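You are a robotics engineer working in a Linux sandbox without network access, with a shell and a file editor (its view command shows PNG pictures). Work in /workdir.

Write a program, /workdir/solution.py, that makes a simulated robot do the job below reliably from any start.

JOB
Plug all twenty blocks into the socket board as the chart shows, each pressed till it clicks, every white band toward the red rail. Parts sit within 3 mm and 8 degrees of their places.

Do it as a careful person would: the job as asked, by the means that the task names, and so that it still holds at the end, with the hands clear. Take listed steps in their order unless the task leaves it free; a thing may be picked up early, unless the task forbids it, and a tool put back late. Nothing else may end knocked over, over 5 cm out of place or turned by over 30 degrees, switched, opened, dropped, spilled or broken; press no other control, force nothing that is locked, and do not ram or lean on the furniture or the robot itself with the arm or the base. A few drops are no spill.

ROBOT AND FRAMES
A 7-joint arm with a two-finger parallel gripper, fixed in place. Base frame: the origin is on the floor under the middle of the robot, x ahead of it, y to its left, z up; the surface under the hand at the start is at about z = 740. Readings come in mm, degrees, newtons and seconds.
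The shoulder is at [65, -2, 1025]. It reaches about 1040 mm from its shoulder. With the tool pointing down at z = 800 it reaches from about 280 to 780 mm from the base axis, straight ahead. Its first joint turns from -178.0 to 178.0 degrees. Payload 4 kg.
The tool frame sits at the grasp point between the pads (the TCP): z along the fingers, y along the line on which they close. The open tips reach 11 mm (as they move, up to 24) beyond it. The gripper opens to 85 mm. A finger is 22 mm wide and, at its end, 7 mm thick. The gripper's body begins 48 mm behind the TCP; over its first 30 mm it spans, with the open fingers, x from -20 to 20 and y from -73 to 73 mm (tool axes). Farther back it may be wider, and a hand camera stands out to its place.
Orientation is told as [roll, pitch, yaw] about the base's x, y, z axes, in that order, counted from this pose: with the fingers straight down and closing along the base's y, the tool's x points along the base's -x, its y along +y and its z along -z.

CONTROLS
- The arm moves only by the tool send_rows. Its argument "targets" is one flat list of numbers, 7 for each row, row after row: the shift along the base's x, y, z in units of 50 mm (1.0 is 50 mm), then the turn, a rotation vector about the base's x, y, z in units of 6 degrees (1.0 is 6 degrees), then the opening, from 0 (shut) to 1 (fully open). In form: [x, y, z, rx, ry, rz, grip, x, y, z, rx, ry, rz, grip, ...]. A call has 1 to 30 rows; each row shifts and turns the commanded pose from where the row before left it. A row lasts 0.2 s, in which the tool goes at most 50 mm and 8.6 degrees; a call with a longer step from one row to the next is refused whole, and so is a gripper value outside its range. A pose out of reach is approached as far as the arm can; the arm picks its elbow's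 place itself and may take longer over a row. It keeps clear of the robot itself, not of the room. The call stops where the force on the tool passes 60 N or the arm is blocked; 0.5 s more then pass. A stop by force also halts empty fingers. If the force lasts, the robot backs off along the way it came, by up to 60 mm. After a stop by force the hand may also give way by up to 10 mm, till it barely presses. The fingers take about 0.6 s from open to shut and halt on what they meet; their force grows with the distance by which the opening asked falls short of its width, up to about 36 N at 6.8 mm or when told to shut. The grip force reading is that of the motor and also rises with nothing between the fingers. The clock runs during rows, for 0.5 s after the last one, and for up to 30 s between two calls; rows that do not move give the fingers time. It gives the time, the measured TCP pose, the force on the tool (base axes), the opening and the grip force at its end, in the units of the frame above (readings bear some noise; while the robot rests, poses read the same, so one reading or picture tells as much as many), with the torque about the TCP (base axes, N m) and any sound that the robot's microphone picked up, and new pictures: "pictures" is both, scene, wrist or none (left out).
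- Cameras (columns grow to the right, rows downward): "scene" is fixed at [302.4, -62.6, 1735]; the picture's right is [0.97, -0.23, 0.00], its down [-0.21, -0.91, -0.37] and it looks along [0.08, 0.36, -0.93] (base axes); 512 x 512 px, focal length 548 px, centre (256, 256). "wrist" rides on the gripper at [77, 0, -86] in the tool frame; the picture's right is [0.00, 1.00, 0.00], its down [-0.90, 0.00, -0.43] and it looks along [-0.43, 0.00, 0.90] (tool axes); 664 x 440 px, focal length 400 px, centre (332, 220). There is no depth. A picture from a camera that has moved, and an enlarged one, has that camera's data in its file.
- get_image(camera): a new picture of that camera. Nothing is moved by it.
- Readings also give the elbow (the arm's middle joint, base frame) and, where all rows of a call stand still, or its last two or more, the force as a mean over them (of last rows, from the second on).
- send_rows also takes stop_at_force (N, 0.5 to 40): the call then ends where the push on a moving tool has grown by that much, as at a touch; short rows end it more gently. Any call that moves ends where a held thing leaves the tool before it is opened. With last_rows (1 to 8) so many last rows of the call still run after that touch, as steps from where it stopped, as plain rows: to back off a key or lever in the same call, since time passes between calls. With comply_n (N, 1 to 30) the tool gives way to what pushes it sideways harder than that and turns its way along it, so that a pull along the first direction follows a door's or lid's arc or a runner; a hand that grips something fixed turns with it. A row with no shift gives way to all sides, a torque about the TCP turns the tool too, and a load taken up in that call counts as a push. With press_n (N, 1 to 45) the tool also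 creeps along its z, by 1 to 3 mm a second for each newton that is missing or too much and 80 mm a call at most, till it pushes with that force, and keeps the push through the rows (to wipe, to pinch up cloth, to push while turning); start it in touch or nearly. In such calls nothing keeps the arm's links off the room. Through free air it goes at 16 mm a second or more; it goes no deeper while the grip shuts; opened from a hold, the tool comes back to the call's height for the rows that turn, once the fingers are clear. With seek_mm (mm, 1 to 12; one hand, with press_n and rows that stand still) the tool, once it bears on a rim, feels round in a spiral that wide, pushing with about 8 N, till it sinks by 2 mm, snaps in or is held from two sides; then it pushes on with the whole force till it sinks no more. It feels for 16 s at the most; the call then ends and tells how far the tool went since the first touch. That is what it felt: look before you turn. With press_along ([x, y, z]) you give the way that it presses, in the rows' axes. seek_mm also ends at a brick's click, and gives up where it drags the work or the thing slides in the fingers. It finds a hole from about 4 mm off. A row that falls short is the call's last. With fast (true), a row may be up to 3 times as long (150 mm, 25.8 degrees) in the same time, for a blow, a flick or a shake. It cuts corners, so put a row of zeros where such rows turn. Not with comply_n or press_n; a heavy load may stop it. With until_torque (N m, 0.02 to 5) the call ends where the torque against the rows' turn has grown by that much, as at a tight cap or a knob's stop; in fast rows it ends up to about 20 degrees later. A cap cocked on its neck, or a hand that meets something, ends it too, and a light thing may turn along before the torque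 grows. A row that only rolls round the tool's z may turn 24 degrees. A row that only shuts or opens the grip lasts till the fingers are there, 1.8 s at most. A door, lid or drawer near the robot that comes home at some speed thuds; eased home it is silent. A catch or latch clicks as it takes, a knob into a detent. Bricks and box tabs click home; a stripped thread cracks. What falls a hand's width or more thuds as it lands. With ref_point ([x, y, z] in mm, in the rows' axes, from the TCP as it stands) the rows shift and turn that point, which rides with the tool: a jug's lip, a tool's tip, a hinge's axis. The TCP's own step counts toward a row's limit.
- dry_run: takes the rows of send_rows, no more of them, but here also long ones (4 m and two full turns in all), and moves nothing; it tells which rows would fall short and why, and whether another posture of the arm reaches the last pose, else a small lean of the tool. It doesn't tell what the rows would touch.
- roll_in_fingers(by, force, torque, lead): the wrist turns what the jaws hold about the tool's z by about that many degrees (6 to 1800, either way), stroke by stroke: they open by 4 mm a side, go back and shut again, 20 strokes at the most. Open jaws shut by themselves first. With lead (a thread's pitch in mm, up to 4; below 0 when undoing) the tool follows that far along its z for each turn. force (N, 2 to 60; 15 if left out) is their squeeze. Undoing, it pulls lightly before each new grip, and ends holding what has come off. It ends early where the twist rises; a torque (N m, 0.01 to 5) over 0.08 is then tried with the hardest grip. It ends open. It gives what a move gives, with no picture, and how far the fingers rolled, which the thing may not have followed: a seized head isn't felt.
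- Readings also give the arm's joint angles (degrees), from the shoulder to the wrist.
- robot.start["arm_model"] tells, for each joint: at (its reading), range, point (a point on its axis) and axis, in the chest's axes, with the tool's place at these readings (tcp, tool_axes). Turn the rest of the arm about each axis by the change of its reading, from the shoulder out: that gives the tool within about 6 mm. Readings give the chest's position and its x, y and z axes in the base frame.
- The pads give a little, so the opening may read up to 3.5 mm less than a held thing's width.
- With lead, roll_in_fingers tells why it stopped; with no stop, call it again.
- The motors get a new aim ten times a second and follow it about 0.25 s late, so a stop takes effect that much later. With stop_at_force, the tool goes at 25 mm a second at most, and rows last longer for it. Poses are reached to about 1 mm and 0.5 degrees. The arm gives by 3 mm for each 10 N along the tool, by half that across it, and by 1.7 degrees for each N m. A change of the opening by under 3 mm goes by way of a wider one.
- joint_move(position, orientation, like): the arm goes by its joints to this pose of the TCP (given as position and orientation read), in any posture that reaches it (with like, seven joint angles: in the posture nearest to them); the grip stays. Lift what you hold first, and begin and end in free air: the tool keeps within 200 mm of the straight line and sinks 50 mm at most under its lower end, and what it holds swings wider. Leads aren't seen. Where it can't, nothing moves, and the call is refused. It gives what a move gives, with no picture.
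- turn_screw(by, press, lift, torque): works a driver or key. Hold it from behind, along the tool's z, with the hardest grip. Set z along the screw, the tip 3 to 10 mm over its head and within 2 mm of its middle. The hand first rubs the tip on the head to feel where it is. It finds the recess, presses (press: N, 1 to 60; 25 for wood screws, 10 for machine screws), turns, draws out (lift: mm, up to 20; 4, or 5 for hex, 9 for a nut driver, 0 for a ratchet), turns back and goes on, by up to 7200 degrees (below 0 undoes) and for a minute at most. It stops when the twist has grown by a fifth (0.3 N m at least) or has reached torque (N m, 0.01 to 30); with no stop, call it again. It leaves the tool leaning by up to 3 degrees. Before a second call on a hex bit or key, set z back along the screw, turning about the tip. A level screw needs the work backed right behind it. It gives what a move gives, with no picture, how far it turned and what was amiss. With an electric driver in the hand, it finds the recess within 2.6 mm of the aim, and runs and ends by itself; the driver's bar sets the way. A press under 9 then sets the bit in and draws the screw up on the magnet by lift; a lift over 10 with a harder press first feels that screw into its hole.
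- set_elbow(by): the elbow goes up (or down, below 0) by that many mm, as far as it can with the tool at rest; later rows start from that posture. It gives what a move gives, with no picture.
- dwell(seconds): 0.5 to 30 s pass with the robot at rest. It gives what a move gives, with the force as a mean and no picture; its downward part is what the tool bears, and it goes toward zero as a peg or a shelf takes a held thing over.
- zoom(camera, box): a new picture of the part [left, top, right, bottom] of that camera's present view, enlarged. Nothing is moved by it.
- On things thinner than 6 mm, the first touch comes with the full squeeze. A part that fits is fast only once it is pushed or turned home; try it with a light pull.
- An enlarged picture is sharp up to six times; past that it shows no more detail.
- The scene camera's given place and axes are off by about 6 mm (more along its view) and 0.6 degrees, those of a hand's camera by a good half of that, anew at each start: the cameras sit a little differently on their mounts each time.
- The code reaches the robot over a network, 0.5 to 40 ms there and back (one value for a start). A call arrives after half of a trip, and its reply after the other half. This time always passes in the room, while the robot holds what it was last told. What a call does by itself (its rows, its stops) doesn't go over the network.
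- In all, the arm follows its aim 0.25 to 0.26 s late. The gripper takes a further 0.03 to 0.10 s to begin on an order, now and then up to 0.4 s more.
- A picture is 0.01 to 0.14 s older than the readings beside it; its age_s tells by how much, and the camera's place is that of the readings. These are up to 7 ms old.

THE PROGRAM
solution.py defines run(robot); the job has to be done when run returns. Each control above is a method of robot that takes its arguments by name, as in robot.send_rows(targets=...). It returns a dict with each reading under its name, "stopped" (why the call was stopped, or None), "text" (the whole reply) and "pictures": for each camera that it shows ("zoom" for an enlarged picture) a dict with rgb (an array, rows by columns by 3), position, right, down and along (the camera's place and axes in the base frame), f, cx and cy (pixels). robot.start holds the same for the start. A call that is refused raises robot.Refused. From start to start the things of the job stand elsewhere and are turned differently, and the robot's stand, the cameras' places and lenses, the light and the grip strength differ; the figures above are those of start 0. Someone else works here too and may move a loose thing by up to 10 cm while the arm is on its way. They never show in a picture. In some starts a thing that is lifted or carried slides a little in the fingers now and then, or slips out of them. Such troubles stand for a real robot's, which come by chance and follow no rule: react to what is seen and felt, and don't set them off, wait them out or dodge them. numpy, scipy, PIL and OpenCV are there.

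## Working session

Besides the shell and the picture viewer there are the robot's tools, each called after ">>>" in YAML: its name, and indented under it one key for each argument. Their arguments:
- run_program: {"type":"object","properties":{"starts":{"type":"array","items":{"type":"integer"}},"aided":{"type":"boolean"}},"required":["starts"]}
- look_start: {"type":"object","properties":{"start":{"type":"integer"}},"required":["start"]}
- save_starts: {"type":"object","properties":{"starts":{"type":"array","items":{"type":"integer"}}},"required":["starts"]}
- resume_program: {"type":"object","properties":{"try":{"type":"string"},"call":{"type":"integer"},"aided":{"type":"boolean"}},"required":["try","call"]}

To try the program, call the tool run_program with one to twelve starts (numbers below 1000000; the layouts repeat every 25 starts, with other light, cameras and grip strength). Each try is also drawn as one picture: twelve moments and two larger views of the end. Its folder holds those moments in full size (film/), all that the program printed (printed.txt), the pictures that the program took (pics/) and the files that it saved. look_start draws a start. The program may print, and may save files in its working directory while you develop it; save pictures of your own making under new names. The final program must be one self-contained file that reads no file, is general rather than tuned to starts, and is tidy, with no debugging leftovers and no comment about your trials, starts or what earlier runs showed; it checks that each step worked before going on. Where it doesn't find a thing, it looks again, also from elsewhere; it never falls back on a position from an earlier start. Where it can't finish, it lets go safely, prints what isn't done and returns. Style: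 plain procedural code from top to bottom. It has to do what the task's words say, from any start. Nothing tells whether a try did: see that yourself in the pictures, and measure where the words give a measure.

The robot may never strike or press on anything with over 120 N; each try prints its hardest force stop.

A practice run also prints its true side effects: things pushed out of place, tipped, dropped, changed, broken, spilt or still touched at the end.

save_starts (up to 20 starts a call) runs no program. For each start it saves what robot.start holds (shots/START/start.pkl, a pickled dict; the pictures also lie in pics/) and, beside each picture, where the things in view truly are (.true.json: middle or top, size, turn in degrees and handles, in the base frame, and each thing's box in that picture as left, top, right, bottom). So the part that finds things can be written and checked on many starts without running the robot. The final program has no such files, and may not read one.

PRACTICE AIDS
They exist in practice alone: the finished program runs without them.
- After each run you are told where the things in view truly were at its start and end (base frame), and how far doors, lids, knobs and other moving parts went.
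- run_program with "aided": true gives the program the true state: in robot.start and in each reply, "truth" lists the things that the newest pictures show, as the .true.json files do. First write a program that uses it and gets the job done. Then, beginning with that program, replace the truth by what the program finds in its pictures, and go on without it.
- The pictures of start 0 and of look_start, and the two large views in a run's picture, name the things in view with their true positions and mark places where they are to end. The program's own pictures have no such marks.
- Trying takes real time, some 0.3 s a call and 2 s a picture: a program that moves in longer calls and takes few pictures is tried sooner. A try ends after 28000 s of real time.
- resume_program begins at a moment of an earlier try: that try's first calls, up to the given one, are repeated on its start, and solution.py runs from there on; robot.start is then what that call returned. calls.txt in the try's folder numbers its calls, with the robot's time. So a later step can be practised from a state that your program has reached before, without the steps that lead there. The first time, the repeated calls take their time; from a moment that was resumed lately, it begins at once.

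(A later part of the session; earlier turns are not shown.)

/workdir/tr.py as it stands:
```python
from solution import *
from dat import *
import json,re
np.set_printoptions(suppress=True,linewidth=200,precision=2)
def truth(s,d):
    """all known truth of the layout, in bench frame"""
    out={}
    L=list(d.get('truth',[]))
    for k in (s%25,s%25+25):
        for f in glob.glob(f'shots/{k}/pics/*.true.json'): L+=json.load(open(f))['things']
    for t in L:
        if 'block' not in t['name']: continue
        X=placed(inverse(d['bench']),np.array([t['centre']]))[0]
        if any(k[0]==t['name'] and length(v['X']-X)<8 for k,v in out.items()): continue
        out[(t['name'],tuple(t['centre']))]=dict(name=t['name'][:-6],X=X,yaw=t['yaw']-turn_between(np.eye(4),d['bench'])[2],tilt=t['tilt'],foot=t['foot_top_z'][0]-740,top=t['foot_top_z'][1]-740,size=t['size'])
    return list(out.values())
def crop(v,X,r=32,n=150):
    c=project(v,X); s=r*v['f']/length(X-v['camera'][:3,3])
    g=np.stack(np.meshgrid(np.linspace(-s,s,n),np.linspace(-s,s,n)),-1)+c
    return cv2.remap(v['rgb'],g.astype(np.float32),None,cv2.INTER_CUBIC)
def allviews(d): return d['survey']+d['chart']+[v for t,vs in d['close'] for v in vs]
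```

```bash
cd /workdir; cat src/p3_edges.py src/p4_blocks.py
```

```text
# ---------------------------------------------------------------- a block's shape and its edges

BODY = np.array([9.0, 17.0, 8.0])
PIN_LENGTH = 15.0
PIN_TIPS = np.array([(0, 9.5, -23.0), (0, -9.5, -23.0)])
BAND_START = 12.0
BEVEL = 0.18


def body_edges():
    """Points on the body's edges, the edges' directions, and the corner signs of the faces beside them."""
    points, directions, signs = [], [], []
    for axis, count in enumerate((4, 8, 4)):
        for first, second, part in grid((-1, 1), (-1, 1), (np.arange(count) + 0.5) / count * 2 - 1):
            points.append(np.insert([first, second], axis, 0.9 * part) * (BODY - BEVEL))
            directions.append(np.eye(3)[axis])
            signs.append(np.insert([first, second], axis, 0))
    return np.array(points), np.array(directions), np.array(signs)


EDGE_POINTS, EDGE_DIRECTIONS, EDGE_SIGNS = body_edges()


def hidden(points, eye, solids):
    """Which points (n, 3) lie behind one of the boxes, seen from an eye (or from one for each)."""
    to_box = inverse(solids[0])
    start = placed(to_box, points)
    way = placed(to_box, eye.reshape(-1, 3)) - start
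    way = np.where(np.abs(way) < 1e-6, 1e-6, way)
    low, high = (-solids[1][:, None] - start) / way, (solids[1][:, None] - start) / way
    enter, leave = np.minimum(low, high).max(2), np.maximum(low, high).min(2)
    return ((np.maximum(enter, 1.0 / length(way)) < leave) & (enter < 1)).any(0)


def edge_matches(view, block, covers, reach):
    """Where a view shows a block's edges: points of the block, edge normals, pixels and strengths."""
    eye = view["camera"][:3, 3]
    local_eye = placed(inverse(block), eye[None])[0]
    facing = np.where(EDGE_SIGNS == 0, -1, (EDGE_SIGNS * local_eye - BODY) / length(local_eye))
    points = placed(block, EDGE_POINTS)
    pixels = project(view, points)
    along = project(view, placed(block, EDGE_POINTS + EDGE_DIRECTIONS)) - pixels
    scale = view["f"] / length(local_eye)
    keep = ((facing.max(1) > 0.05) & (length(along) > 0.3 * scale) & (sample(view["clear"], pixels) > 250)
            & ~hidden(points, eye, covers))
    if not keep.any():
        return np.zeros((0, 3)), np.zeros((0, 2)), np.zeros((0, 2)), np.zeros(0)
    pixels, along = pixels[keep], along[keep]
    normals = unit(along)[:, ::-1] * (1, -1)
    step = max(0.5, 0.15 * scale)
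    offsets = np.arange(-int(reach * scale / step) - 3, int(reach * scale / step) + 4) * step
    places = (pixels[:, None, None] + offsets[:, None, None] * normals[:, None, None]
              + np.linspace(-1.5, 1.5, 5)[:, None] * along[:, None, None])
    profile = sample(view["rgb"], places).mean(2)
    profile /= profile.mean(1, keepdims=True) + 20
    rise = profile[:, 3:] + profile[:, 2:-1] - profile[:, 1:-2] - profile[:, :-3]
    slope = length(rise) + length(rise - rise.mean(2, keepdims=True))
    offsets = (offsets[1:-2] + offsets[2:-1]) / 2
    before, middle, after = slope[:, :-2], slope[:, 1:-1], slope[:, 2:]
    strength = middle ** 2 / (middle ** 2 + 0.12 ** 2) * (middle >= before) * (middle > after)
    best = (strength * np.exp(-(offsets[1:-1] / (reach * scale)) ** 2)).argmax(1)
    rows = np.arange(len(best))
    peak = (before - after)[rows, best] / (2 * (before - 2 * middle + after)[rows, best] - 1e-9)
    found = pixels + (offsets[1:-1][best] + np.clip(peak, -1, 1) * step)[:, None] * normals
    return EDGE_POINTS[keep], normals, found, strength[rows, best]


def nudged(block, changes):
    """A block's pose after shifts and turns (..., 6) along its own axes."""
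    return block @ pose(turn(changes[..., 3:]), changes[..., :3])


def leeway(block, frame, spreads):
    """The likely shifts and turns of a block, given along the axes of a frame, as rows in its own axes."""
    return np.reshape(spreads, (6, 1)) * np.kron(np.eye(2), frame[:3, :3].T @ block[:3, :3])


def fit_edges(views, start, part, solids, reaches, freedom=np.diag([3.0, 3, 3, 12, 12, 12])):
    """Settle a block's pose on the edges in the views; also tell the share of its edges that show."""
    block, total, share = start, np.zeros(6), 0.0
    for reach in reaches:
        covers = joined(solids, (block @ part[0], part[1]))
        probes = nudged(start, (total + 0.05 * np.eye(7, 6, -1)) @ freedom)
        slopes, misses, weights = [], [], []
        for view in views:
            points, normals, found, strength = edge_matches(view, block, covers, reach)
            scale = view["f"] / length(block[:3, 3] - view["camera"][:3, 3])
            off = np.sum((project(view, placed(probes, points)) - found) * normals, -1) / scale
            slopes.append((off[1:] - off[0]).T / 0.05)
            misses.append(off[0])
            weights.append(strength)
        slopes, misses, weights = np.concatenate(slopes), np.concatenate(misses), np.concatenate(weights)
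        if len(misses) < 8:
            return block, 0.0
        change = np.zeros(6)
        for spread in (reach, reach / 2, reach / 3, reach / 3):
            trusted = slopes.T * weights / (1 + ((misses + slopes @ change) / spread) ** 2) ** 2
            change = -np.linalg.solve(trusted @ slopes + 0.4 * np.eye(6), trusted @ misses + 0.4 * total)
        total = total + change
        block = nudged(start, total @ freedom)
        share = np.mean(weights * np.exp(-((misses + slopes @ change) / 0.55) ** 2))
    return block, share


# ---------------------------------------------------------------- colours

TABLE_COLOUR = np.array([150.0, 150.0, 135.0])
PAINTS = {"black": (43, 45, 48), "grey": (112, 120, 129), "white": (200, 206, 206), "pink": (194, 118, 152),
          "tan": (186, 166, 120), "teal": (30, 126, 135), "purple": (99, 62, 150), "brown": (105, 70, 50),
          "blue": (38, 79, 161), "red": (182, 44, 40), "green": (47, 131, 62), "yellow": (212, 180, 30),
          "orange": (201, 105, 34), "pale blue": (147, 188, 204), "sky": (90, 140, 185), "cream": (208, 205, 166),
          "rust": (147, 66, 39), "copper": (160, 100, 60), "steel": (160, 163, 163), "navy": (35, 45, 75)}
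# For each kind: how many, the body's paint, the paint and size (half x, half y, height) of its part, and if banded.
KINDS = {"toggle": (2, "black", "steel", (3, 3.5, 15), False),
         "push button": (2, "grey", "red", (5, 5, 7), False),
         "light sensor": (1, "pink", "rust", (3.5, 3.5, 3), False),
         "resistor": (2, "tan", "sky", (2.2, 6, 4), False),
         "link": (2, "white", "copper", (1.2, 10, 4), False),
         "dimmer": (1, "teal", "black", (5.5, 5.5, 13), False),
         "diode": (2, "purple", "black", (2.5, 4.5, 5), True),
         "power resistor": (2, "brown", "white", (4.5, 11, 9), False),
         "capacitor": (1, "blue", "navy", (5, 5, 17), True),
         "red lamp": (1, "red", "red", (4.5, 4.5, 11), True),
         "green lamp": (1, "green", "green", (4.5, 4.5, 11), True),
         "yellow lamp": (1, "yellow", "yellow", (4.5, 4.5, 11), True),
         "buzzer": (1, "orange", "black", (6.5, 6.5, 9), True),
         "bulb": (1, "pale blue", "cream", (5, 5, 17), False)}
COLOUR_BINS = (24, 52, 52)
SHARP_OUTLINE = 1.15


def colour_bins(rgb):
    """The bin of each white-balanced colour, by lightness and two hue axes that are finest near grey."""
    red, green, blue = np.moveaxis(np.log(np.maximum(rgb, 0) + 12, dtype=np.float32), -1, 0)
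    places = [((red + green + blue) / 3 - 2.9) / 0.12, np.arcsinh((red - green) / 0.12) / 0.13 + 26,
              np.arcsinh(((red + green) / 2 - blue) / 0.12) / 0.13 + 26]
    return np.ravel_multi_index([place.astype(int) for place in places], COLOUR_BINS, mode="clip")


def colour_shares(bins):
    counts = np.bincount(bins.ravel(), minlength=np.prod(COLOUR_BINS)).astype(np.float32)
    return gaussian_filter(counts.reshape(COLOUR_BINS), 0.9, mode="nearest").ravel() / max(bins.size, 1)


def paint_shares(paint, gain):
    """The colours that a paint takes in light and shade, with gloss and with light off the table."""
    random, count = np.random.default_rng(0), 60000
    side = random.random((count, 1)) < 0.4
    shade = np.where(side, 0.58, 0.9) * np.exp(random.normal(0, 0.2, (count, 1)))
    tint = np.array([1.03, 1.0, 0.88]) ** (random.random((count, 1)) * np.where(side, 1.1, 0.15))
    gloss = np.exp(random.normal(-5.2, 1.6, (count, 1))) * shade ** 2
    light = ((np.array(PAINTS[paint]) / 255 * shade) ** 2.2 + gloss) ** (1 / 2.2) * tint * 255
    light = light * np.exp(random.normal(0, 0.01, (count, 3))) + random.normal(0, 1.0, (count, 3))
    return colour_shares(colour_bins(np.minimum(light, 255 * gain)))


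def redrawn(job, view, axes, target, step, size):
    """A view as a camera at its place but with other axes would show it, at so many mm a pixel at the target."""
    eye = view["camera"][:3, 3]
    local = (target - eye) @ axes
    focal = local[2] / step
    result = {"camera": pose(axes, eye), "f": focal, "centre": (size - 1) / 2 - local[:2] / step}
    pixels = project(view, eye + 1000 * rays(result, grid(np.arange(size), np.arange(size))[:, ::-1]))
    pixels = pixels.reshape(size, size, 2)
    result["rgb"] = sample(view["rgb"], pixels) * job["gain"].astype(np.float32)
    result["clear"] = sample(view["clear"], pixels) > 250
    result["ground"] = np.zeros((size, size), np.uint8)
    for number, solids in enumerate(job["fixed"].values(), 1):
        for frame, half in zip(*solids):
            corners = np.clip(project(result, placed(frame, grid(*[(-1, 1)] * 3) * half)), -9000, 9000)
            cv2.fillConvexPoly(result["ground"], cv2.convexHull(np.round(corners).astype(np.int32)), number)
    return result


def seen_from_above(job, view):
    eye, along = view["camera"][:3, 3], view["camera"][:3, 2]
    middle = eye + along * (eye[2] - 20) / max(-along[2], 0.5)
    return redrawn(job, view, np.diag([1.0, -1.0, -1.0]), np.r_[middle[:2], 20], 1.5, 380)


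def colours_at(views, points):
    """The colours that the views show at the points, all in one list."""
    pixels = [project(view, points) for view in views]
    return np.concatenate([sample(view["rgb"], at)[sample(view["clear"], at) > 250] for view, at in zip(views, pixels)])


def balance_colours(job, views):
    """Find the gains that give the table before and behind the board its known colour."""
    places = grid(np.arange(-120, 121, 5), np.r_[np.arange(-220, -125, 5), np.arange(125, 175, 5)], [0])
    job["gain"] = TABLE_COLOUR / np.median(colours_at(views, places), 0)
    job["paints"] = {paint: paint_shares(paint, job["gain"]) for paint in PAINTS}


def learn_grounds(job, views):
    """Learn what colours the table and each fixed thing have in this light."""
    tops = [seen_from_above(job, view) for view in views]
    bins = np.concatenate([colour_bins(top["rgb"][top["clear"]]) for top in tops])
    grounds = np.concatenate([top["ground"][top["clear"]] for top in tops])
    job["grounds"] = np.array([colour_shares(bins[grounds == number]) for number in range(len(job["fixed"]) + 1)])
    job["grounds"] = 0.97 * job["grounds"] + 0.03 * job["grounds"][0] + 0.1 / job["grounds"].shape[1]


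def paint_maps(job, view, paints):
    """For each paint, how much more a pixel of a redrawn view looks like it than like the ground: -1 to 1."""
    bins = colour_bins(view["rgb"])
    ground = job["grounds"][view["ground"], bins]
    return [np.clip(np.log(job["paints"][paint][bins] / ground + 1e-3) / 2, -1, 1) * view["clear"] for paint in paints]


# ---------------------------------------------------------------- finding blocks

def part_box(kind):
    x, y, height = KINDS[kind][3]
    return boxes([(-x, x, -y, y, BODY[2], BODY[2] + height)])


def face_points(solid, pitch):
    """Points all over a box, each with its outward normal times its area."""
    middle, half = solid[0][0, :3, 3], solid[1][0]
    counts = np.maximum(np.round(2 * half / pitch), 1)
    points, normals = [], []
    for axis, side in grid((0, 1, 2), (-1, 1)):
        spots = grid(*[[side] if other == axis else (np.arange(count) + 0.5) / count * 2 - 1
                       for other, count in enumerate(counts)])
        points.append(middle + spots * half)
        normals.append(np.tile(np.eye(3)[axis] * side * 4 * half.prod() / half[axis] / len(spots), (len(spots), 1)))
    return np.concatenate(points), np.concatenate(normals)


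@functools.cache
def block_model(kind):
    """Points on a block's faces and edges, and how much of each shows from each of 11 x 11 x 11 directions."""
    body, part = (np.eye(4)[None], BODY[None]), part_box(kind)
    (skin, normals), (extra, extra_normals) = face_points(body, 4.3), face_points(part, 4.3)
    layers = np.r_[(skin[:, 1] > BAND_START) * KINDS[kind][4], np.full(len(extra), 2)]
    skin, normals = np.vstack([skin, extra]), np.vstack([normals, 2 * extra_normals])
    pins = grid([0], PIN_TIPS[:, 1], (-11, -14, -17, -20))
    edges, axes = np.vstack([EDGE_POINTS, pins]), np.r_[EDGE_DIRECTIONS.argmax(1), np.full(len(pins), 2)]
    ways = unit(grid(*[np.linspace(-1, 1, 11)] * 3))
    facing = np.where(EDGE_SIGNS == 0, -1, EDGE_SIGNS * ways[:, None])
    shown = np.clip(facing.max(2) / 0.25, 0, 1) * np.where(np.sort(facing, 2)[..., 1] > 0.1, 0.5, 1)
    weights = np.hstack([np.maximum(ways @ normals.T, 0) / 800,
                         np.hstack([shown, np.full((len(ways), len(pins)), 1.5)]) * np.sqrt(1 - ways[:, axes] ** 2) / 32])
    points = np.vstack([skin, edges])
    cores = joined((body[0], body[1] - 0.5), part)
    weights[hidden(np.tile(points, (len(ways), 1)), np.repeat(ways * 300, len(points), 0), cores).reshape(weights.shape)] = 0
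    return {"points": np.c_[points, np.ones(len(points))].T.astype(np.float32), "layers": layers, "axes": axes,
            "weights": weights.astype(np.float32)}


def patch_round(job, view, kind, place):
    """A view's surroundings of a place as maps of a kind's paints and of the edges' directions."""
    along = unit(place - view["camera"][:3, 3])
    right = unit(np.cross(view["camera"][:3, 1], along))
    patch = redrawn(job, view, np.array([right, np.cross(along, right), along]).T, place, 1.0, 104)
    body, band, part = np.float32(paint_maps(job, patch, (KINDS[kind][1], "white", KINDS[kind][2])))
    patch["paints"] = np.vstack([body, band, cv2.dilate(np.maximum(part, -0.5), np.ones((3, 3), np.uint8))])
    image = cv2.GaussianBlur(np.log(patch["rgb"] + 20), (0, 0), 0.6)
    image = 2 * image - image.mean(2, keepdims=True)
    across, down = cv2.Sobel(image, -1, 1, 0) / 8, cv2.Sobel(image, -1, 0, 1) / 8
    doubled = np.dstack([(across ** 2 - down ** 2).sum(2), (2 * across * down).sum(2)])
    whole = cv2.erode(patch["clear"].astype(np.uint8), np.ones((5, 5), np.uint8))[..., None]
    patch["edges"] = doubled / (length(doubled)[..., None] + 0.07 ** 2) * whole
    return patch


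def match_scores(patches, kind, blocks, blur):
    """How well a block at each of the poses explains the patches' (paints, edges)."""
    model = block_model(kind)
    count = len(model["layers"])
    scores = np.zeros((2, len(blocks)))
    for patch in patches:
        local = (inverse(patch["camera"]) @ blocks)[:, :3].astype(np.float32)
        way = -unit(np.einsum("nij,ni->nj", local[:, :, :3], local[:, :, 3]))
        weights = model["weights"][np.round(way * 5 + 5).astype(int) @ (121, 11, 1)]
        x, y, z = np.moveaxis((local.reshape(-1, 4) @ model["points"]).reshape(len(blocks), 3, -1), 1, 0)
        scale, middle = np.float32(patch["f"]) / z, np.float32(patch["centre"][0])
        columns, rows = x * scale + middle, np.clip(y * scale + middle, 0, 103)
        paints = cv2.remap(cv2.GaussianBlur(patch["paints"], (0, 0), 0.7 * blur), columns[:, :count],
                           rows[:, :count] + np.float32(104 * model["layers"]), cv2.INTER_LINEAR)
        edges = cv2.remap(cv2.GaussianBlur(patch["edges"], (0, 0), blur) * np.float32(np.hypot(1, 0.8 * blur)),
                          columns[:, count:], rows[:, count:], cv2.INTER_LINEAR)
        angle = 2 * np.arctan2(local[:, 1, :3], local[:, 0, :3])
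        edges = edges[..., 0] * np.cos(angle)[:, model["axes"]] + edges[..., 1] * np.sin(angle)[:, model["axes"]]
        scores += np.einsum("nk,nk->n", weights[:, :count], paints), -np.einsum("nk,nk->n", weights[:, count:], edges)
    return scores / len(patches)


def likely_places(job, views, kinds, corner, far_corner):
    """For each kind, the places (score, x, y, z) within a box where several views show a blob of its paints."""
    spans = [np.arange(low, high + 1, 5.0) for low, high in zip(corner, far_corner)]
    places = grid(*spans)
    votes, counts = np.zeros((len(kinds), len(places)), np.float32), np.zeros(len(places))
    for view in views:
        inside = np.nonzero(sample(view["clear"], project(view, places)) > 250)[0]
        top = seen_from_above(job, view)
        pixels = project(top, places[inside])
        inside, pixels = inside[(np.abs(pixels - 190) < 185).all(1)], pixels[(np.abs(pixels - 190) < 185).all(1)]
        if not len(inside):
            continue
        counts[inside] += 1
        for row, kind in enumerate(kinds):
            body, part = (np.maximum(image, 0).astype(np.float32) for image in paint_maps(job, top, KINDS[kind][1:3]))
            blob = 1.2 * cv2.blur(cv2.blur(body, (15, 15)), (11, 11)) - 1.7 * cv2.blur(body, (45, 45))
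            spot = cv2.blur(part, (7, 7)) - 2 * cv2.blur(part, (25, 25))
            spot = cv2.blur(cv2.dilate(np.clip(spot, 0, 0.15), np.ones((17, 17), np.uint8)), (13, 13))
            votes[row, inside] += sample(blob + spot * (1 if KINDS[kind][2] in ("black", "steel", "white") else 1.5), pixels)
    free = point_gaps(places, joined(*job["tall"].values())).min(1) > 5
    votes = (votes / (counts + 1) * (counts >= 2) * free).reshape(len(kinds), *map(len, spans))
    peaks = (votes == maximum_filter(votes, (1, 7, 7, 9))) & (votes > 0.04)
    found = [np.c_[vote[peak], places[peak.ravel()]] for vote, peak in zip(votes, peaks)]
    return {kind: rows[np.argsort(-rows[:, 0])] for kind, rows in zip(kinds, found)}


def views_of(job, views, place, most=6):
    """The nearest views that show a place."""
    tall = joined(*job["tall"].values())
    around = place + grid((-10, 10), (-10, 10), [0])
    showing = [view for view in views if (sample(view["clear"], project(view, around)) > 250).sum() >= 3
               and not hidden(place[None], view["camera"][:3, 3], tall)[0]]
    return sorted(showing, key=lambda view: length(place - view["camera"][:3, 3]))[:most]


def distinct(blocks, scores, most, apart):
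    """The best poses that are turned against each other by more than an angle."""
    chosen, scores = [], scores.copy()
    while len(chosen) < most and scores.max() > -np.inf:
        chosen.append(blocks[scores.argmax()])
        scores[np.einsum("nij,ij->n", blocks[:, :3, :3], chosen[-1][:3, :3]) > 1 + 2 * np.cos(np.radians(apart))] = -np.inf
    return np.array(chosen)


def climb(patches, kind, blocks, sizes):
    """Improve each pose by random steps of shrinking size."""
    random = np.random.default_rng(0)
    for size in sizes:
        steps = random.normal(0, size, (len(blocks), 40, 6)) * (1, 1, 1, 3, 5, 3)
        steps[:, 0] = 0
        tries = blocks[:, None] @ pose(turn(steps[..., 3:].reshape(-1, 3)).reshape(-1, 40, 3, 3), steps[..., :3])
        scores = match_scores(patches, kind, tries.reshape(-1, 4, 4), max(size, 1.0)).sum(0).reshape(-1, 40)
        best = np.take_along_axis(steps, np.argsort(-scores, 1)[:, :5, None], 1)
        blocks = nudged(blocks, np.average(best, 1, (8, 5, 3, 2, 1)))
    return blocks, scores.max(1)


TURNS = grid(np.arange(0, 360, 18), (0, -25, 25, -55, 55, -85, 85), np.arange(0, 360, 22.5))
TURNS = TURNS[(np.abs(TURNS[:, 1]) < 30) | (TURNS[:, 0] % 36 == 0) & (TURNS[:, 2] % 45 == 0)]
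TURNS = turn_about(2, TURNS[:, 0]) @ turn_about(0, TURNS[:, 1]) @ turn_about(1, TURNS[:, 2])
TWINS = pose(np.concatenate([turn_about(1, np.arange(0, 360, 90)) @ turn_about(2, flip) for flip in (0, 180)]))


def block_boxes(kind, block=np.eye(4), margin=0.0):
    """A block's body, pins and part as boxes."""
    x, y, height = KINDS[kind][3]
    return boxes([np.c_[-BODY, BODY].ravel(), (-2, 2, 7.5, 11.5, -23, -8), (-2, 2, -11.5, -7.5, -23, -8),
                  (-x, x, -y, y, BODY[2], BODY[2] + height)], block, margin)


def oddness(job, kind, blocks):
    """A penalty for poses that float, sink into something or stand on their heads."""
    x, y, height = KINDS[kind][3]
    points = placed(blocks, np.vstack([EDGE_POINTS, grid([0], PIN_TIPS[:, 1], (-14, -18, -23)),
                                       grid((-0.7 * x, 0.7 * x), (-y, y), [BODY[2] + height])]))
    gaps = np.minimum(point_gaps(points, job["supports"]).min(2), points[..., 2]).min(1)
    return np.minimum(0.06 * np.maximum(np.abs(gaps) - 1.5, 0), 0.4) + 0.15 * (blocks[:, 2, 2] < -0.7)


def levelled(block):
    """A pose that all but rests on a face or on its pins, made to rest just so."""
    axis = np.abs(block[2, :3]).argmax()
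    if abs(block[2, axis]) < np.cos(np.radians(3.5)):
        return block
    axes = turn(np.degrees(np.cross(block[:3, axis] * np.sign(block[2, axis]), UP))) @ block[:3, :3]
    heights = np.add.outer((0, RACK_TOP, BOARD_TOP), (BODY[axis], BODY[axis] + PIN_LENGTH * (axis == 2))).ravel()
    rise = heights[np.abs(heights - block[2, 3]).argmin()] - block[2, 3]
    return raised(pose(axes, block[:3, 3]), rise if abs(rise) < 1.3 else 0.0)


def likeliest_kind(job, views, block):
    """The kind whose paints fit a block at a pose best."""
    return max(KINDS, key=lambda kind: match_scores([patch_round(job, view, kind, block[:3, 3]) for view in views],
                                                    kind, block[None], 1.0)[0, 0])


def fit_block(job, views, kind, place, solids):
    """The block of a kind, near a place, that explains the views best, with its scores; None if none shows.

    Where its paint is like the ground's, its outline has to be sharp.
    """
    views = views_of(job, views, place)
    if len(views) < 2:
        return None
    patches = [patch_round(job, view, kind, place) for view in views]
    blocks = pose(TURNS, place)
    blocks = distinct(blocks, match_scores(patches, kind, blocks, 4.0).sum(0), 10, 35)
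    blocks = distinct(*climb(patches, kind, blocks, (4.0, 3.2, 2.5)), 4, 15)
    blocks, scores = climb(patches, kind, blocks, (2.2, 1.8, 1.4))
    twins = blocks[scores.argmax()] @ TWINS[1:8 if KINDS[kind][4] else 4]
    blocks, scores = climb(patches, kind, np.concatenate([blocks, twins]), (1.5, 1.2, 0.9))
    blocks = distinct(blocks, scores - oddness(job, kind, blocks), 3, 12)
    fits = [fit_edges(views, block, part_box(kind), solids, (2.5, 1.5, 1.0)) for block in blocks]
    blocks, shares = map(np.array, zip(*fits))
    paints, edges = match_scores(patches, kind, blocks, 1.0)
    scores = paints + edges + shares - oddness(job, kind, blocks)
    best = scores.argmax()
    fit = {"kind": kind, "pose": levelled(blocks[best]), "paint": paints[best], "share": shares[best],
           "score": scores[best]}
    if shares[best] > 0.42 and paints[best] > -0.05 and scores[best] > 1.1:
        return fit
    if scores[best] - paints[best] > SHARP_OUTLINE and likeliest_kind(job, views, blocks[best]) == kind:
        return fit
    return None


def overlapping(block, others):
    return any(clearance(block["pose"], boxes(np.c_[3 - BODY, BODY - 3].ravel()),
                         (other["pose"][None], BODY[None]))[0] < 0 for other in others)


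def find_blocks(job, views, missing, known, corner, far_corner):
    """Blocks of the missing kinds (a list that may repeat them) that the views show within a box."""
    places = likely_places(job, views, sorted(set(missing)), corner, far_corner)
    taken = joined(boxes([]), *[block_boxes(block["kind"], block["pose"]) for block in known])
    places = {kind: rows[(point_gaps(rows[:, 1:], taken) > 3).all(1)] if known and len(rows) else rows
              for kind, rows in places.items()}
    fits, chosen = [], []
    for rank in range(12):
        for kind, rows in places.items():
            sure = [block for block in chosen if block["score"] > 1.6 and block["paint"] > 0.25]
            if rank >= len(rows) or sum(block["kind"] == kind for block in sure) >= missing.count(kind):
                continue
            if any(length(block["pose"][:3, 3] - rows[rank, 1:]) < 13 for block in sure):
                continue
            solids = joined(job["supports"], *[block_boxes(block["kind"], block["pose"]) for block in sure + known])
            fit = fit_block(job, views, kind, rows[rank, 1:], solids)
            if fit:
                fits.append(fit)
            chosen = []
            for fit in sorted(fits, key=lambda fit: -fit["score"]):
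                if (sum(block["kind"] == fit["kind"] for block in chosen) < missing.count(fit["kind"])
                        and not overlapping(fit, chosen + known)):
                    chosen.append(fit)
    return chosen
```

```bash
cd /workdir; cat src/dev.py; cat rep.py; cat g1.py; cat dat.py; ls runs | tail -14; ls runs/018_start147 | head -30
```

```text
import pickle, time, sys, traceback
np.set_printoptions(suppress=True,linewidth=200,precision=1)
_F=open('log.txt','w'); _T0=time.time(); _S={'t':0,'n':0,'pic':0}
def _p(*a): print(*a,file=_F,flush=True)
def _pack(v):
    d={k:v[k] for k in ('given','camera','f','centre','tool','opening')}; d['png']=cv2.imencode('.png',v['rgb'])[1]; return d
def _pp(P): return 'None' if P is None else f"{P[:3,3]} t{np.degrees(np.arccos(np.clip(P[2,2],-1,1))):.0f} y{np.degrees(np.arctan2(-P[0,1],P[1,1])):.0f}"
def _df(A,B): return np.r_[B[:3,3]-A[:3,3],turn_between(A,B)]
def _wrap(name):
    def deco(f):
        orig=globals()[name]; globals()[name]=lambda *a,**k:f(orig,*a,**k)
    return deco
def _state(job,name):
    pickle.dump({k:([{a:b for a,b in x.items() if a!='views'} for x in v] if k in('loose','plugged') else v) for k,v in job.items() if k not in ('robot','paints','grounds')},open(name,'wb'))
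@_wrap('take_reading')
def _(o,job,reply):
    _S['n']+=1; _S['t']=reply.get('t',_S['t']); v=o(job,reply)
    if reply.get('pictures'): _S['pic']+=1
    h=[l for l in reply.get('text','').splitlines() if l.startswith('heard')]
    if h or reply.get('stopped'): _p('      !',_S['n'],h,(reply.get('stopped') or '')[:70],job['force'],job['width'])
    if v is not None: v['no']=_S['pic']
    return v
@_wrap('go_by_joints')
def _(o,job,q):
    q0=job['joints']; n=_S['n']; o(job,q); goal=tool_at(job,q[None])[0]
    if miss(job,goal)>4: _p('      joints FAILED',q0.round(),q.round(),job['joints'].round(),round(miss(job,goal),1))
    elif _S['n']-n>1: _p('      joints split',_S['n']-n,q0.round(),q.round())
@_wrap('follow')
def _(o,job,legs):
    q0=job['joints']; r=o(job,legs)
    if not r: _p('      leg FAILED',[l[2] for l in legs],q0.round(),job['joints'].round(),job['stopped'])
    elif abs(job['joints'][2])>32: _p('      swung',[l[2] for l in legs],q0.round(),job['joints'].round())
    return r
@_wrap('travel')
def _(o,job,goal):
    n=_S['n']; r=o(job,goal)
    if not r and best_posture(job,goal,job['joints']) is not None: _p('    travel FAILED',_pp(goal),'calls',_S['n']-n,round(miss(job,goal),1),job['joints'])
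    return r
@_wrap('feel_to')
def _(o,job,goal,step=5.0,force=5.0):
    d=length(goal[:3,3]-job['tool'][:3,3]); r=o(job,goal,step,force); _p(f'      feel {d:.1f} ->',_df(goal,job['tool']),job['force'],r); return r
@_wrap('set_opening')
def _(o,job,w):
    o(job,w)
    if w<85: _p('      open',round(float(w),1),job['width'],job['force'])
@_wrap('fit_edges')
def _(o,*a):
    r=o(*a); _S['share']=r[1]; _S.setdefault('shares',[]).append(round(float(r[1]),2)); return r
@_wrap('match_scores')
def _(o,*a):
    r=o(*a); _S['ms']=r; return r
@_wrap('refit')
def _(o,job,block,views,spreads):
    r=o(job,block,views,spreads)
    if len(views)==1 or r is None or 'cell' in block: _p('    refit',block['kind'],len(views),[v['no'] for v in views],'None' if r is None else _df(block['pose'],r),f"s{_S['share']:.2f} p{_S['ms'][0,0]:.2f} e{_S['ms'][1,0]:.2f}")
    if len(views)==1: pickle.dump((_pack(views[0]),block['kind'],block['pose'],r),open(f"hover{views[0]['no']:03d}.pkl",'wb'))
    return r
@_wrap('seen_grip')
def _(o,job,block,view,grip,trust):
    _S['shares']=[]; r=o(job,block,view,grip,trust); T=view['tool']
    _p('    seen',view['no'],'None' if r is None else _df(T@inverse(grip),T@inverse(r)),_S['shares'],trust)
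    pickle.dump((_pack(view),block['kind'],T@inverse(grip),None if r is None else T@inverse(r)),open(f"held{view['no']:03d}.pkl",'wb')); return r
@_wrap('find_blocks')
def _(o,job,views,missing,known,c0,c1):
    t=time.process_time(); r=o(job,views,missing,known,c0,c1)
    _p('  find',len(views),'views',c0,c1,len(missing),'missing',round(time.process_time()-t),'s')
    for b in r: _p('     ',b['kind'],_pp(b['pose']),f"S{b['score']:.2f} s{b['share']:.2f} p{b['paint']:.2f}")
    left=list(missing); [left.remove(b['kind']) for b in r]
    if left: _p('      NOT FOUND',left)
    _S['f']=_S.get('f',0)+1
    pickle.dump({'survey':[_pack(v) for v in views],'close':[],'bench':job['bench'],'missing':missing,'corners':(c0,c1),'known':[(b['kind'],b['pose']) for b in known],'found':[(b['kind'],b['pose']) for b in r]},open(f"find{_S['f']:02d}.pkl",'wb'))
    return r
@_wrap('learn_grounds')
def _(o,job,views):
    o(job,views); pickle.dump({k:v for k,v in job.items() if k!='robot'},open('job.pkl','wb'))
    _p('bench',_pp(job['bench']),'robot',inverse(job['bench'])[:2,3],'views',len(views),'racks',[_pp(r) for r in job['racks']],list(job['tall']),'wanted',job['wanted']==_W,_S['n'],_S['t'],round(time.time()-_T0))
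_W=['toggle','resistor','diode','red lamp','push button','link','power resistor','green lamp','toggle','dimmer','resistor','yellow lamp','push button','diode','link','buzzer','light sensor','power resistor','capacitor','bulb']
@_wrap('move_block')
def _(o,job,b):
    p=b['plan']; _S['m']=_S.get('m',0)+1; _state(job,f"state{_S['m']:02d}.pkl")
    _p(f"MOVE {_S['m']} {b['kind']} {_pp(b['pose'])} c{p['pick']:.1f}/{p['cost']:.1f} w{p['width']:.0f}/{p['opening']:.0f} tw{length(turn_between(p['tool'],b['pose']@p['grip'])):.0f} {slant(p['tool']):.0f}>{slant(p['goal']@p['grip']):.0f} cell {p['cell']} call {_S['n']} t {_S['t']} real {time.time()-_T0:.0f} cpu {time.process_time():.0f}")
    o(job,b)
@_wrap('take')
def _(o,job,b):
    r=o(job,b)
    if r is None: _p('  TAKE FAILED')
    return r
@_wrap('set_down')
def _(o,job,b,grip,place):
    r=o(job,b,grip,place); _p('  set_down',place['cell'],_pp(place['goal']),r[1] if r[1]=='done' else r[1].upper(),_df(place['goal']@r[0],job['tool']),job['force']); return r
@_wrap('push_in')
def _(o,job,goal,seek):
    a=_df(goal,job['tool']); r=o(job,goal,seek); _p('    push','SEEK' if seek else '',a,'left',round(r,1),job['force'],job['heard']); return r
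@_wrap('deliver')
def _(o,job,b,grip):
    r=o(job,b,grip)
    if not r: _p('  DELIVER FAILED',job['width'],_pp(job['tool']))
    return r
@_wrap('lay_down')
def _(o,*a): _p('  LAY DOWN'); return o(*a)
@_wrap('check_board')
def _(o,job):
    _p('CHECK',len(job['plugged']),'loose',[(b['kind'],_pp(b['pose'])) for b in job['loose']]); _state(job,'statez.pkl'); o(job); _p('CHECKED',len(job['plugged']),'call',_S['n'],'t',_S['t'],'real',round(time.time()-_T0),'cpu',round(time.process_time()))
@_wrap('run')
def _(o,robot):
    try: o(robot)
    except Exception: _p('EXCEPTION',traceback.format_exc()); raise
import sys,glob,re
for f in sorted(glob.glob(f'runs/{sys.argv[1]}_*/log.txt')):
    L=open(f).read().splitlines(); print('==',f.split('/')[1], open(f.replace('log.txt','printed.txt')).read().strip()[:200])
    mv=''; out=[]
    for i,l in enumerate(L):
        if l.startswith('MOVE'): mv=l; shown=False; continue
        if l.startswith('bench') and 'wanted True' in l and "'solar kit'" in l and l.count(' t0 y')==3: continue
        if re.search(r'FAILED|SEEK|BLOCKED|REFUSED|LAY|EXCEPTION|NOT FOUND|CHECKED|None s|seen \d+ None|^bench|heard: (?!snap)|60 N|blocked',l) or (l.startswith('CHECK ') and not l.endswith('20 loose []')):
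            if mv and not shown and not l.startswith('CHECK'): out.append(re.sub(r' +',' ',mv.split(' call')[0])); shown=True
            out.append('    '+re.sub(r' +',' ',l.strip())[:150])
    print('\n'.join(out), '| moves',sum(l.startswith('MOVE') for l in L))
from tr import *
import time,sys
for s in map(int,sys.argv[1:]):
    job=pickle.load(open(glob.glob(f'runs/*_start{s}/job.pkl')[-1],'rb')); job['arm'].pop('side',0)
    job.update(loose=[f for f in pickle.load(open(f'v/found{s}.pkl','rb')) if f['score']>1.2],plugged=[],clutter=boxes([]),tried=[],refused=[],parked=[])
    t0=time.time(); o=[]
    for n in range(40):
        b=next_block(job)
        if b is None: break
        p=b['plan']; tilt=np.degrees(np.arccos(b['pose'][2,2])); forget(job,b)
        tw=length(turn_between(p['tool'],b['pose']@p['grip']))
        if p['cost']<3.5: o.append(f"{p['cost']:.1f}")
        else: o.append(f"[{b['kind'][:6]} t{tilt:.0f} c{p['pick']:.1f}/{p['cost']:.1f} w{p['width']:.0f}/{p['opening']:.0f}{' TW%.0f'%tw if tw>1 else ''} {slant(p['tool']):.0f}>{slant(p['goal']@p['grip']):.0f} {'cell' if p['cell'] is not None else 'slot' if p['goal'][2,2]>.5 else 'side'}]")
        if p['cell'] is None: job['loose'].append(dict(kind=b['kind'],pose=p['goal'])); job['parked'].append(b['kind'])
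        else: job['plugged'].append(dict(kind=b['kind'],pose=p['goal'],cell=p['cell']))
    print(s,round(time.time()-t0),'s left',[(b['kind'],b['pose'][:3,3].round().tolist()) for b in job['loose']],' '.join(o),flush=True)
import pickle,glob,cv2,numpy as np
def unpack(v):
    v=dict(v); v['rgb']=cv2.imdecode(v.pop('png'),1); return v
def load(path):
    d=pickle.load(open(path,'rb'))
    d['survey']=[unpack(v) for v in d['survey']]
    d['close']=[(t,[unpack(v) for v in vs]) for t,vs in d['close']]
    d['chart']=[unpack(v) for v in d.get('chart',[])]
    return d
def sheet(ims,cols,out,scale=1.0):
    ims=[cv2.resize(i,None,fx=scale,fy=scale,interpolation=cv2.INTER_CUBIC if scale>1 else cv2.INTER_AREA) for i in ims]
    h=max(i.shape[0] for i in ims); w=max(i.shape[1] for i in ims)
    rows=(len(ims)+cols-1)//cols
    M=np.zeros((rows*h,cols*w,3),np.uint8)
    for k,i in enumerate(ims): M[(k//cols)*h:(k//cols)*h+i.shape[0],(k%cols)*w:(k%cols)*w+i.shape[1]]=i
    cv2.imwrite(out,M[...,::-1])
016_start120
017_start121
018_start126
018_start127
018_start128
018_start129
018_start130
018_start131
018_start132
018_start137
018_start138
018_start145
018_start146
018_start147
calls.txt
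film
film.png
find01.pkl
find02.pkl
find03.pkl
find04.pkl
held047.pkl
held048.pkl
held050.pkl
held051.pkl
held053.pkl
held054.pkl
held056.pkl
held057.pkl
held059.pkl
held060.pkl
held062.pkl
held063.pkl
held065.pkl
held066.pkl
held068.pkl
held069.pkl
held071.pkl
held072.pkl
held074.pkl
held075.pkl
held077.pkl
held078.pkl
held080.pkl
```

```bash
cd /workdir; grep -n "^MOVE" runs/018_start147/log.txt | cut -c1-150 | sed 's/  */ /g' | sed 's/ call.*//' | head -60; cat tr.py
```

```text
33:MOVE 1 capacitor [ -11.7 -222. 9. ] t90 y-41 c2.0/13.3 w34/47 tw0 0>0 cell None
51:MOVE 2 red lamp [ 148.7 -229.8 9. ] t90 y-90 c2.3/13.8 w34/47 tw0 15>15 cell None
67:MOVE 3 capacitor [-178.1 -77.3 26. ] t90 y0 c5.1/6.1 w34/47 tw0 60>30 cell 18
89:MOVE 4 red lamp [-178. 102.7 26. ] t90 y-180 c2.3/15.6 w34/47 tw0 8>8 cell None
105:MOVE 5 red lamp [-178.9 -76.5 26. ] t90 y0 c5.1/6.1 w34/47 tw0 60>30 cell 3
126:MOVE 6 resistor [ -55.1 -177.4 11.3] t154 y-27 c2.6/15.5 w34/47 tw0 12>52 cell None
144:MOVE 7 resistor [178.6 101.4 26. ] t90 y180 c2.1/15.4 w34/47 tw0 0>0 cell None
165:MOVE 8 resistor [-177.3 -76.8 26. ] t90 y0 c2.1/17.4 w34/47 tw0 0>0 cell None
182:MOVE 9 resistor [-178.3 -77.1 26. ] t90 y0 c2.1/19.4 w34/47 tw0 0>0 cell None
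199:MOVE 10 resistor [-177.1 -77.6 26. ] t90 y0 c2.1/21.4 w34/47 tw0 0>0 cell None
214:MOVE 11 dimmer [ 27. -154. 23.] t0 y75 c1.1/1.5 w18/31 tw0 0>0 cell 9
232:MOVE 12 power resistor [-224. -216. 23.] t0 y-42 c1.1/1.5 w18/31 tw0 0>0 cell 6
250:MOVE 13 light sensor [266.3 -4.1 23. ] t0 y176 c1.1/1.5 w18/31 tw0 0>0 cell 16
268:MOVE 14 resistor [353.2 -49.9 23. ] t0 y97 c1.1/1.5 w18/31 tw0 0>0 cell 1
284:MOVE 15 link [ 84.1 -160.5 23. ] t0 y127 c1.1/1.5 w18/31 tw0 0>0 cell 5
305:MOVE 16 link [289.4 -57.6 23. ] t0 y110 c1.1/1.5 w18/31 tw0 0>0 cell 14
323:MOVE 17 buzzer [ 67.6 148.9 23. ] t0 y75 c1.2/1.6 w18/31 tw0 0>0 cell 15
339:MOVE 18 toggle [-103.9 -188. 23. ] t0 y145 c1.2/1.6 w18/31 tw0 0>0 cell 0
356:MOVE 19 diode [-263.5 -50.6 23. ] t0 y129 c1.3/1.7 w18/31 tw0 7>8 cell 13
376:MOVE 20 yellow lamp [-264.2 41.2 23. ] t0 y50 c1.4/2.1 w18/31 tw0 15>15 cell 11
396:MOVE 21 resistor [-179.1 -77.3 26. ] t90 y0 c2.1/23.4 w34/47 tw0 0>0 cell None
413:MOVE 22 bulb [-232.8 -149.3 23. ] t0 y-10 c1.6/1.9 w18/31 tw0 0>0 cell 19
433:MOVE 23 green lamp [123.6 33.9 23.7] t5 y105 c1.8/2.1 w18/31 tw0 5>0 cell 7
450:MOVE 24 push button [ 72.8 -207.7 23. ] t0 y74 c1.1/1.5 w18/31 tw0 0>0 cell 4
466:MOVE 25 power resistor [-141.9 0. 25. ] t0 y-77 c1.4/1.7 w18/31 tw0 0>0 cell 17
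485:MOVE 26 toggle [254.5 223.6 23. ] t0 y-106 c2.0/2.3 w18/31 tw0 7>8 cell 8
507:MOVE 27 resistor [-178.4 -77.3 26. ] t90 y0 c2.1/25.4 w34/47 tw0 0>0 cell None
527:MOVE 28 push button [257. 157.3 23. ] t0 y-172 c2.1/2.7 w34/47 tw0 15>15 cell 12
547:MOVE 29 resistor [-178. -17.4 26. ] t90 y0 c2.1/27.4 w34/47 tw0 0>0 cell None
564:MOVE 30 resistor [-178.8 -17.6 26. ] t90 y0 c2.1/29.4 w34/47 tw0 0>0 cell None
583:MOVE 31 diode [-244.2 156.2 23. ] t0 y143 c1.9/6.7 w34/47 tw0 23>23 cell 13
604:MOVE 32 diode [-204. -137.3 25. ] t0 y-180 c1.4/1.7 w18/31 tw0 0>0 cell 13
626:MOVE 33 resistor [-178.3 -16.3 26. ] t90 y0 c2.1/31.4 w34/47 tw0 0>0 cell None
642:MOVE 34 resistor [-178.6 -17.2 26. ] t90 y0 c2.1/33.4 w34/47 tw0 0>0 cell None
660:MOVE 35 resistor [-177.7 -17.9 26. ] t90 y0 c2.1/35.4 w34/47 tw0 0>0 cell None
676:MOVE 36 resistor [-179.1 -17.4 26. ] t90 y0 c2.1/37.4 w34/47 tw0 0>0 cell None
693:MOVE 37 resistor [-178.3 -17.2 26. ] t90 y0 c2.1/39.4 w34/47 tw0 0>0 cell None
715:MOVE 38 resistor [-178.5 -16.7 26. ] t90 y0 c2.1/41.4 w34/47 tw0 0>0 cell None
732:MOVE 39 resistor [-178.9 -15.5 26. ] t90 y0 c2.1/43.4 w34/47 tw0 0>0 cell None
753:MOVE 40 resistor [-179.6 -16.6 26. ] t90 y0 c2.1/45.4 w34/47 tw0 0>0 cell None
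770:MOVE 41 resistor [-178.3 -18.1 26. ] t90 y0 c2.1/47.4 w34/47 tw0 0>0 cell None
791:MOVE 42 resistor [-179.7 -17.7 26. ] t90 y0 c2.1/49.4 w34/47 tw0 0>0 cell None
810:MOVE 43 resistor [-178.6 -16.5 26. ] t90 y0 c2.1/51.4 w34/47 tw0 0>0 cell None
827:MOVE 44 resistor [-179.1 -17.6 26. ] t90 y0 c2.1/53.4 w34/47 tw0 0>0 cell None
846:MOVE 45 resistor [-178.1 -16.3 26. ] t90 y0 c2.1/55.4 w34/47 tw0 0>0 cell None
863:MOVE 46 resistor [-178.9 -17.1 26. ] t90 y0 c2.1/57.4 w34/47 tw0 0>0 cell None
880:MOVE 47 resistor [-179.4 -17. 26. ] t90 y0 c2.1/59.4 w34/47 tw0 0>0 cell None
898:MOVE 48 resistor [177.1 -79.3 26. ] t90 y-0 c4.3/9.8 w34/47 tw0 45>45 cell 10
917:MOVE 49 resistor [-204.5 -137.2 25. ] t0 y0 c1.4/1.7 w18/31 tw0 0>0 cell 10
from solution import *
from dat import *
import json,re
np.set_printoptions(suppress=True,linewidth=200,precision=2)
def truth(s,d):
    """all known truth of the layout, in bench frame"""
    out={}
    L=list(d.get('truth',[]))
    for k in (s%25,s%25+25):
        for f in glob.glob(f'shots/{k}/pics/*.true.json'): L+=json.load(open(f))['things']
    for t in L:
        if 'block' not in t['name']: continue
        X=placed(inverse(d['bench']),np.array([t['centre']]))[0]
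        if any(k[0]==t['name'] and length(v['X']-X)<8 for k,v in out.items()): continue
        out[(t['name'],tuple(t['centre']))]=dict(name=t['name'][:-6],X=X,yaw=t['yaw']-turn_between(np.eye(4),d['bench'])[2],tilt=t['tilt'],foot=t['foot_top_z'][0]-740,top=t['foot_top_z'][1]-740,size=t['size'])
    return list(out.values())
def crop(v,X,r=32,n=150):
    c=project(v,X); s=r*v['f']/length(X-v['camera'][:3,3])
    g=np.stack(np.meshgrid(np.linspace(-s,s,n),np.linspace(-s,s,n)),-1)+c
    return cv2.remap(v['rgb'],g.astype(np.float32),None,cv2.INTER_CUBIC)
def allviews(d): return d['survey']+d['chart']+[v for t,vs in d['close'] for v in vs]
```

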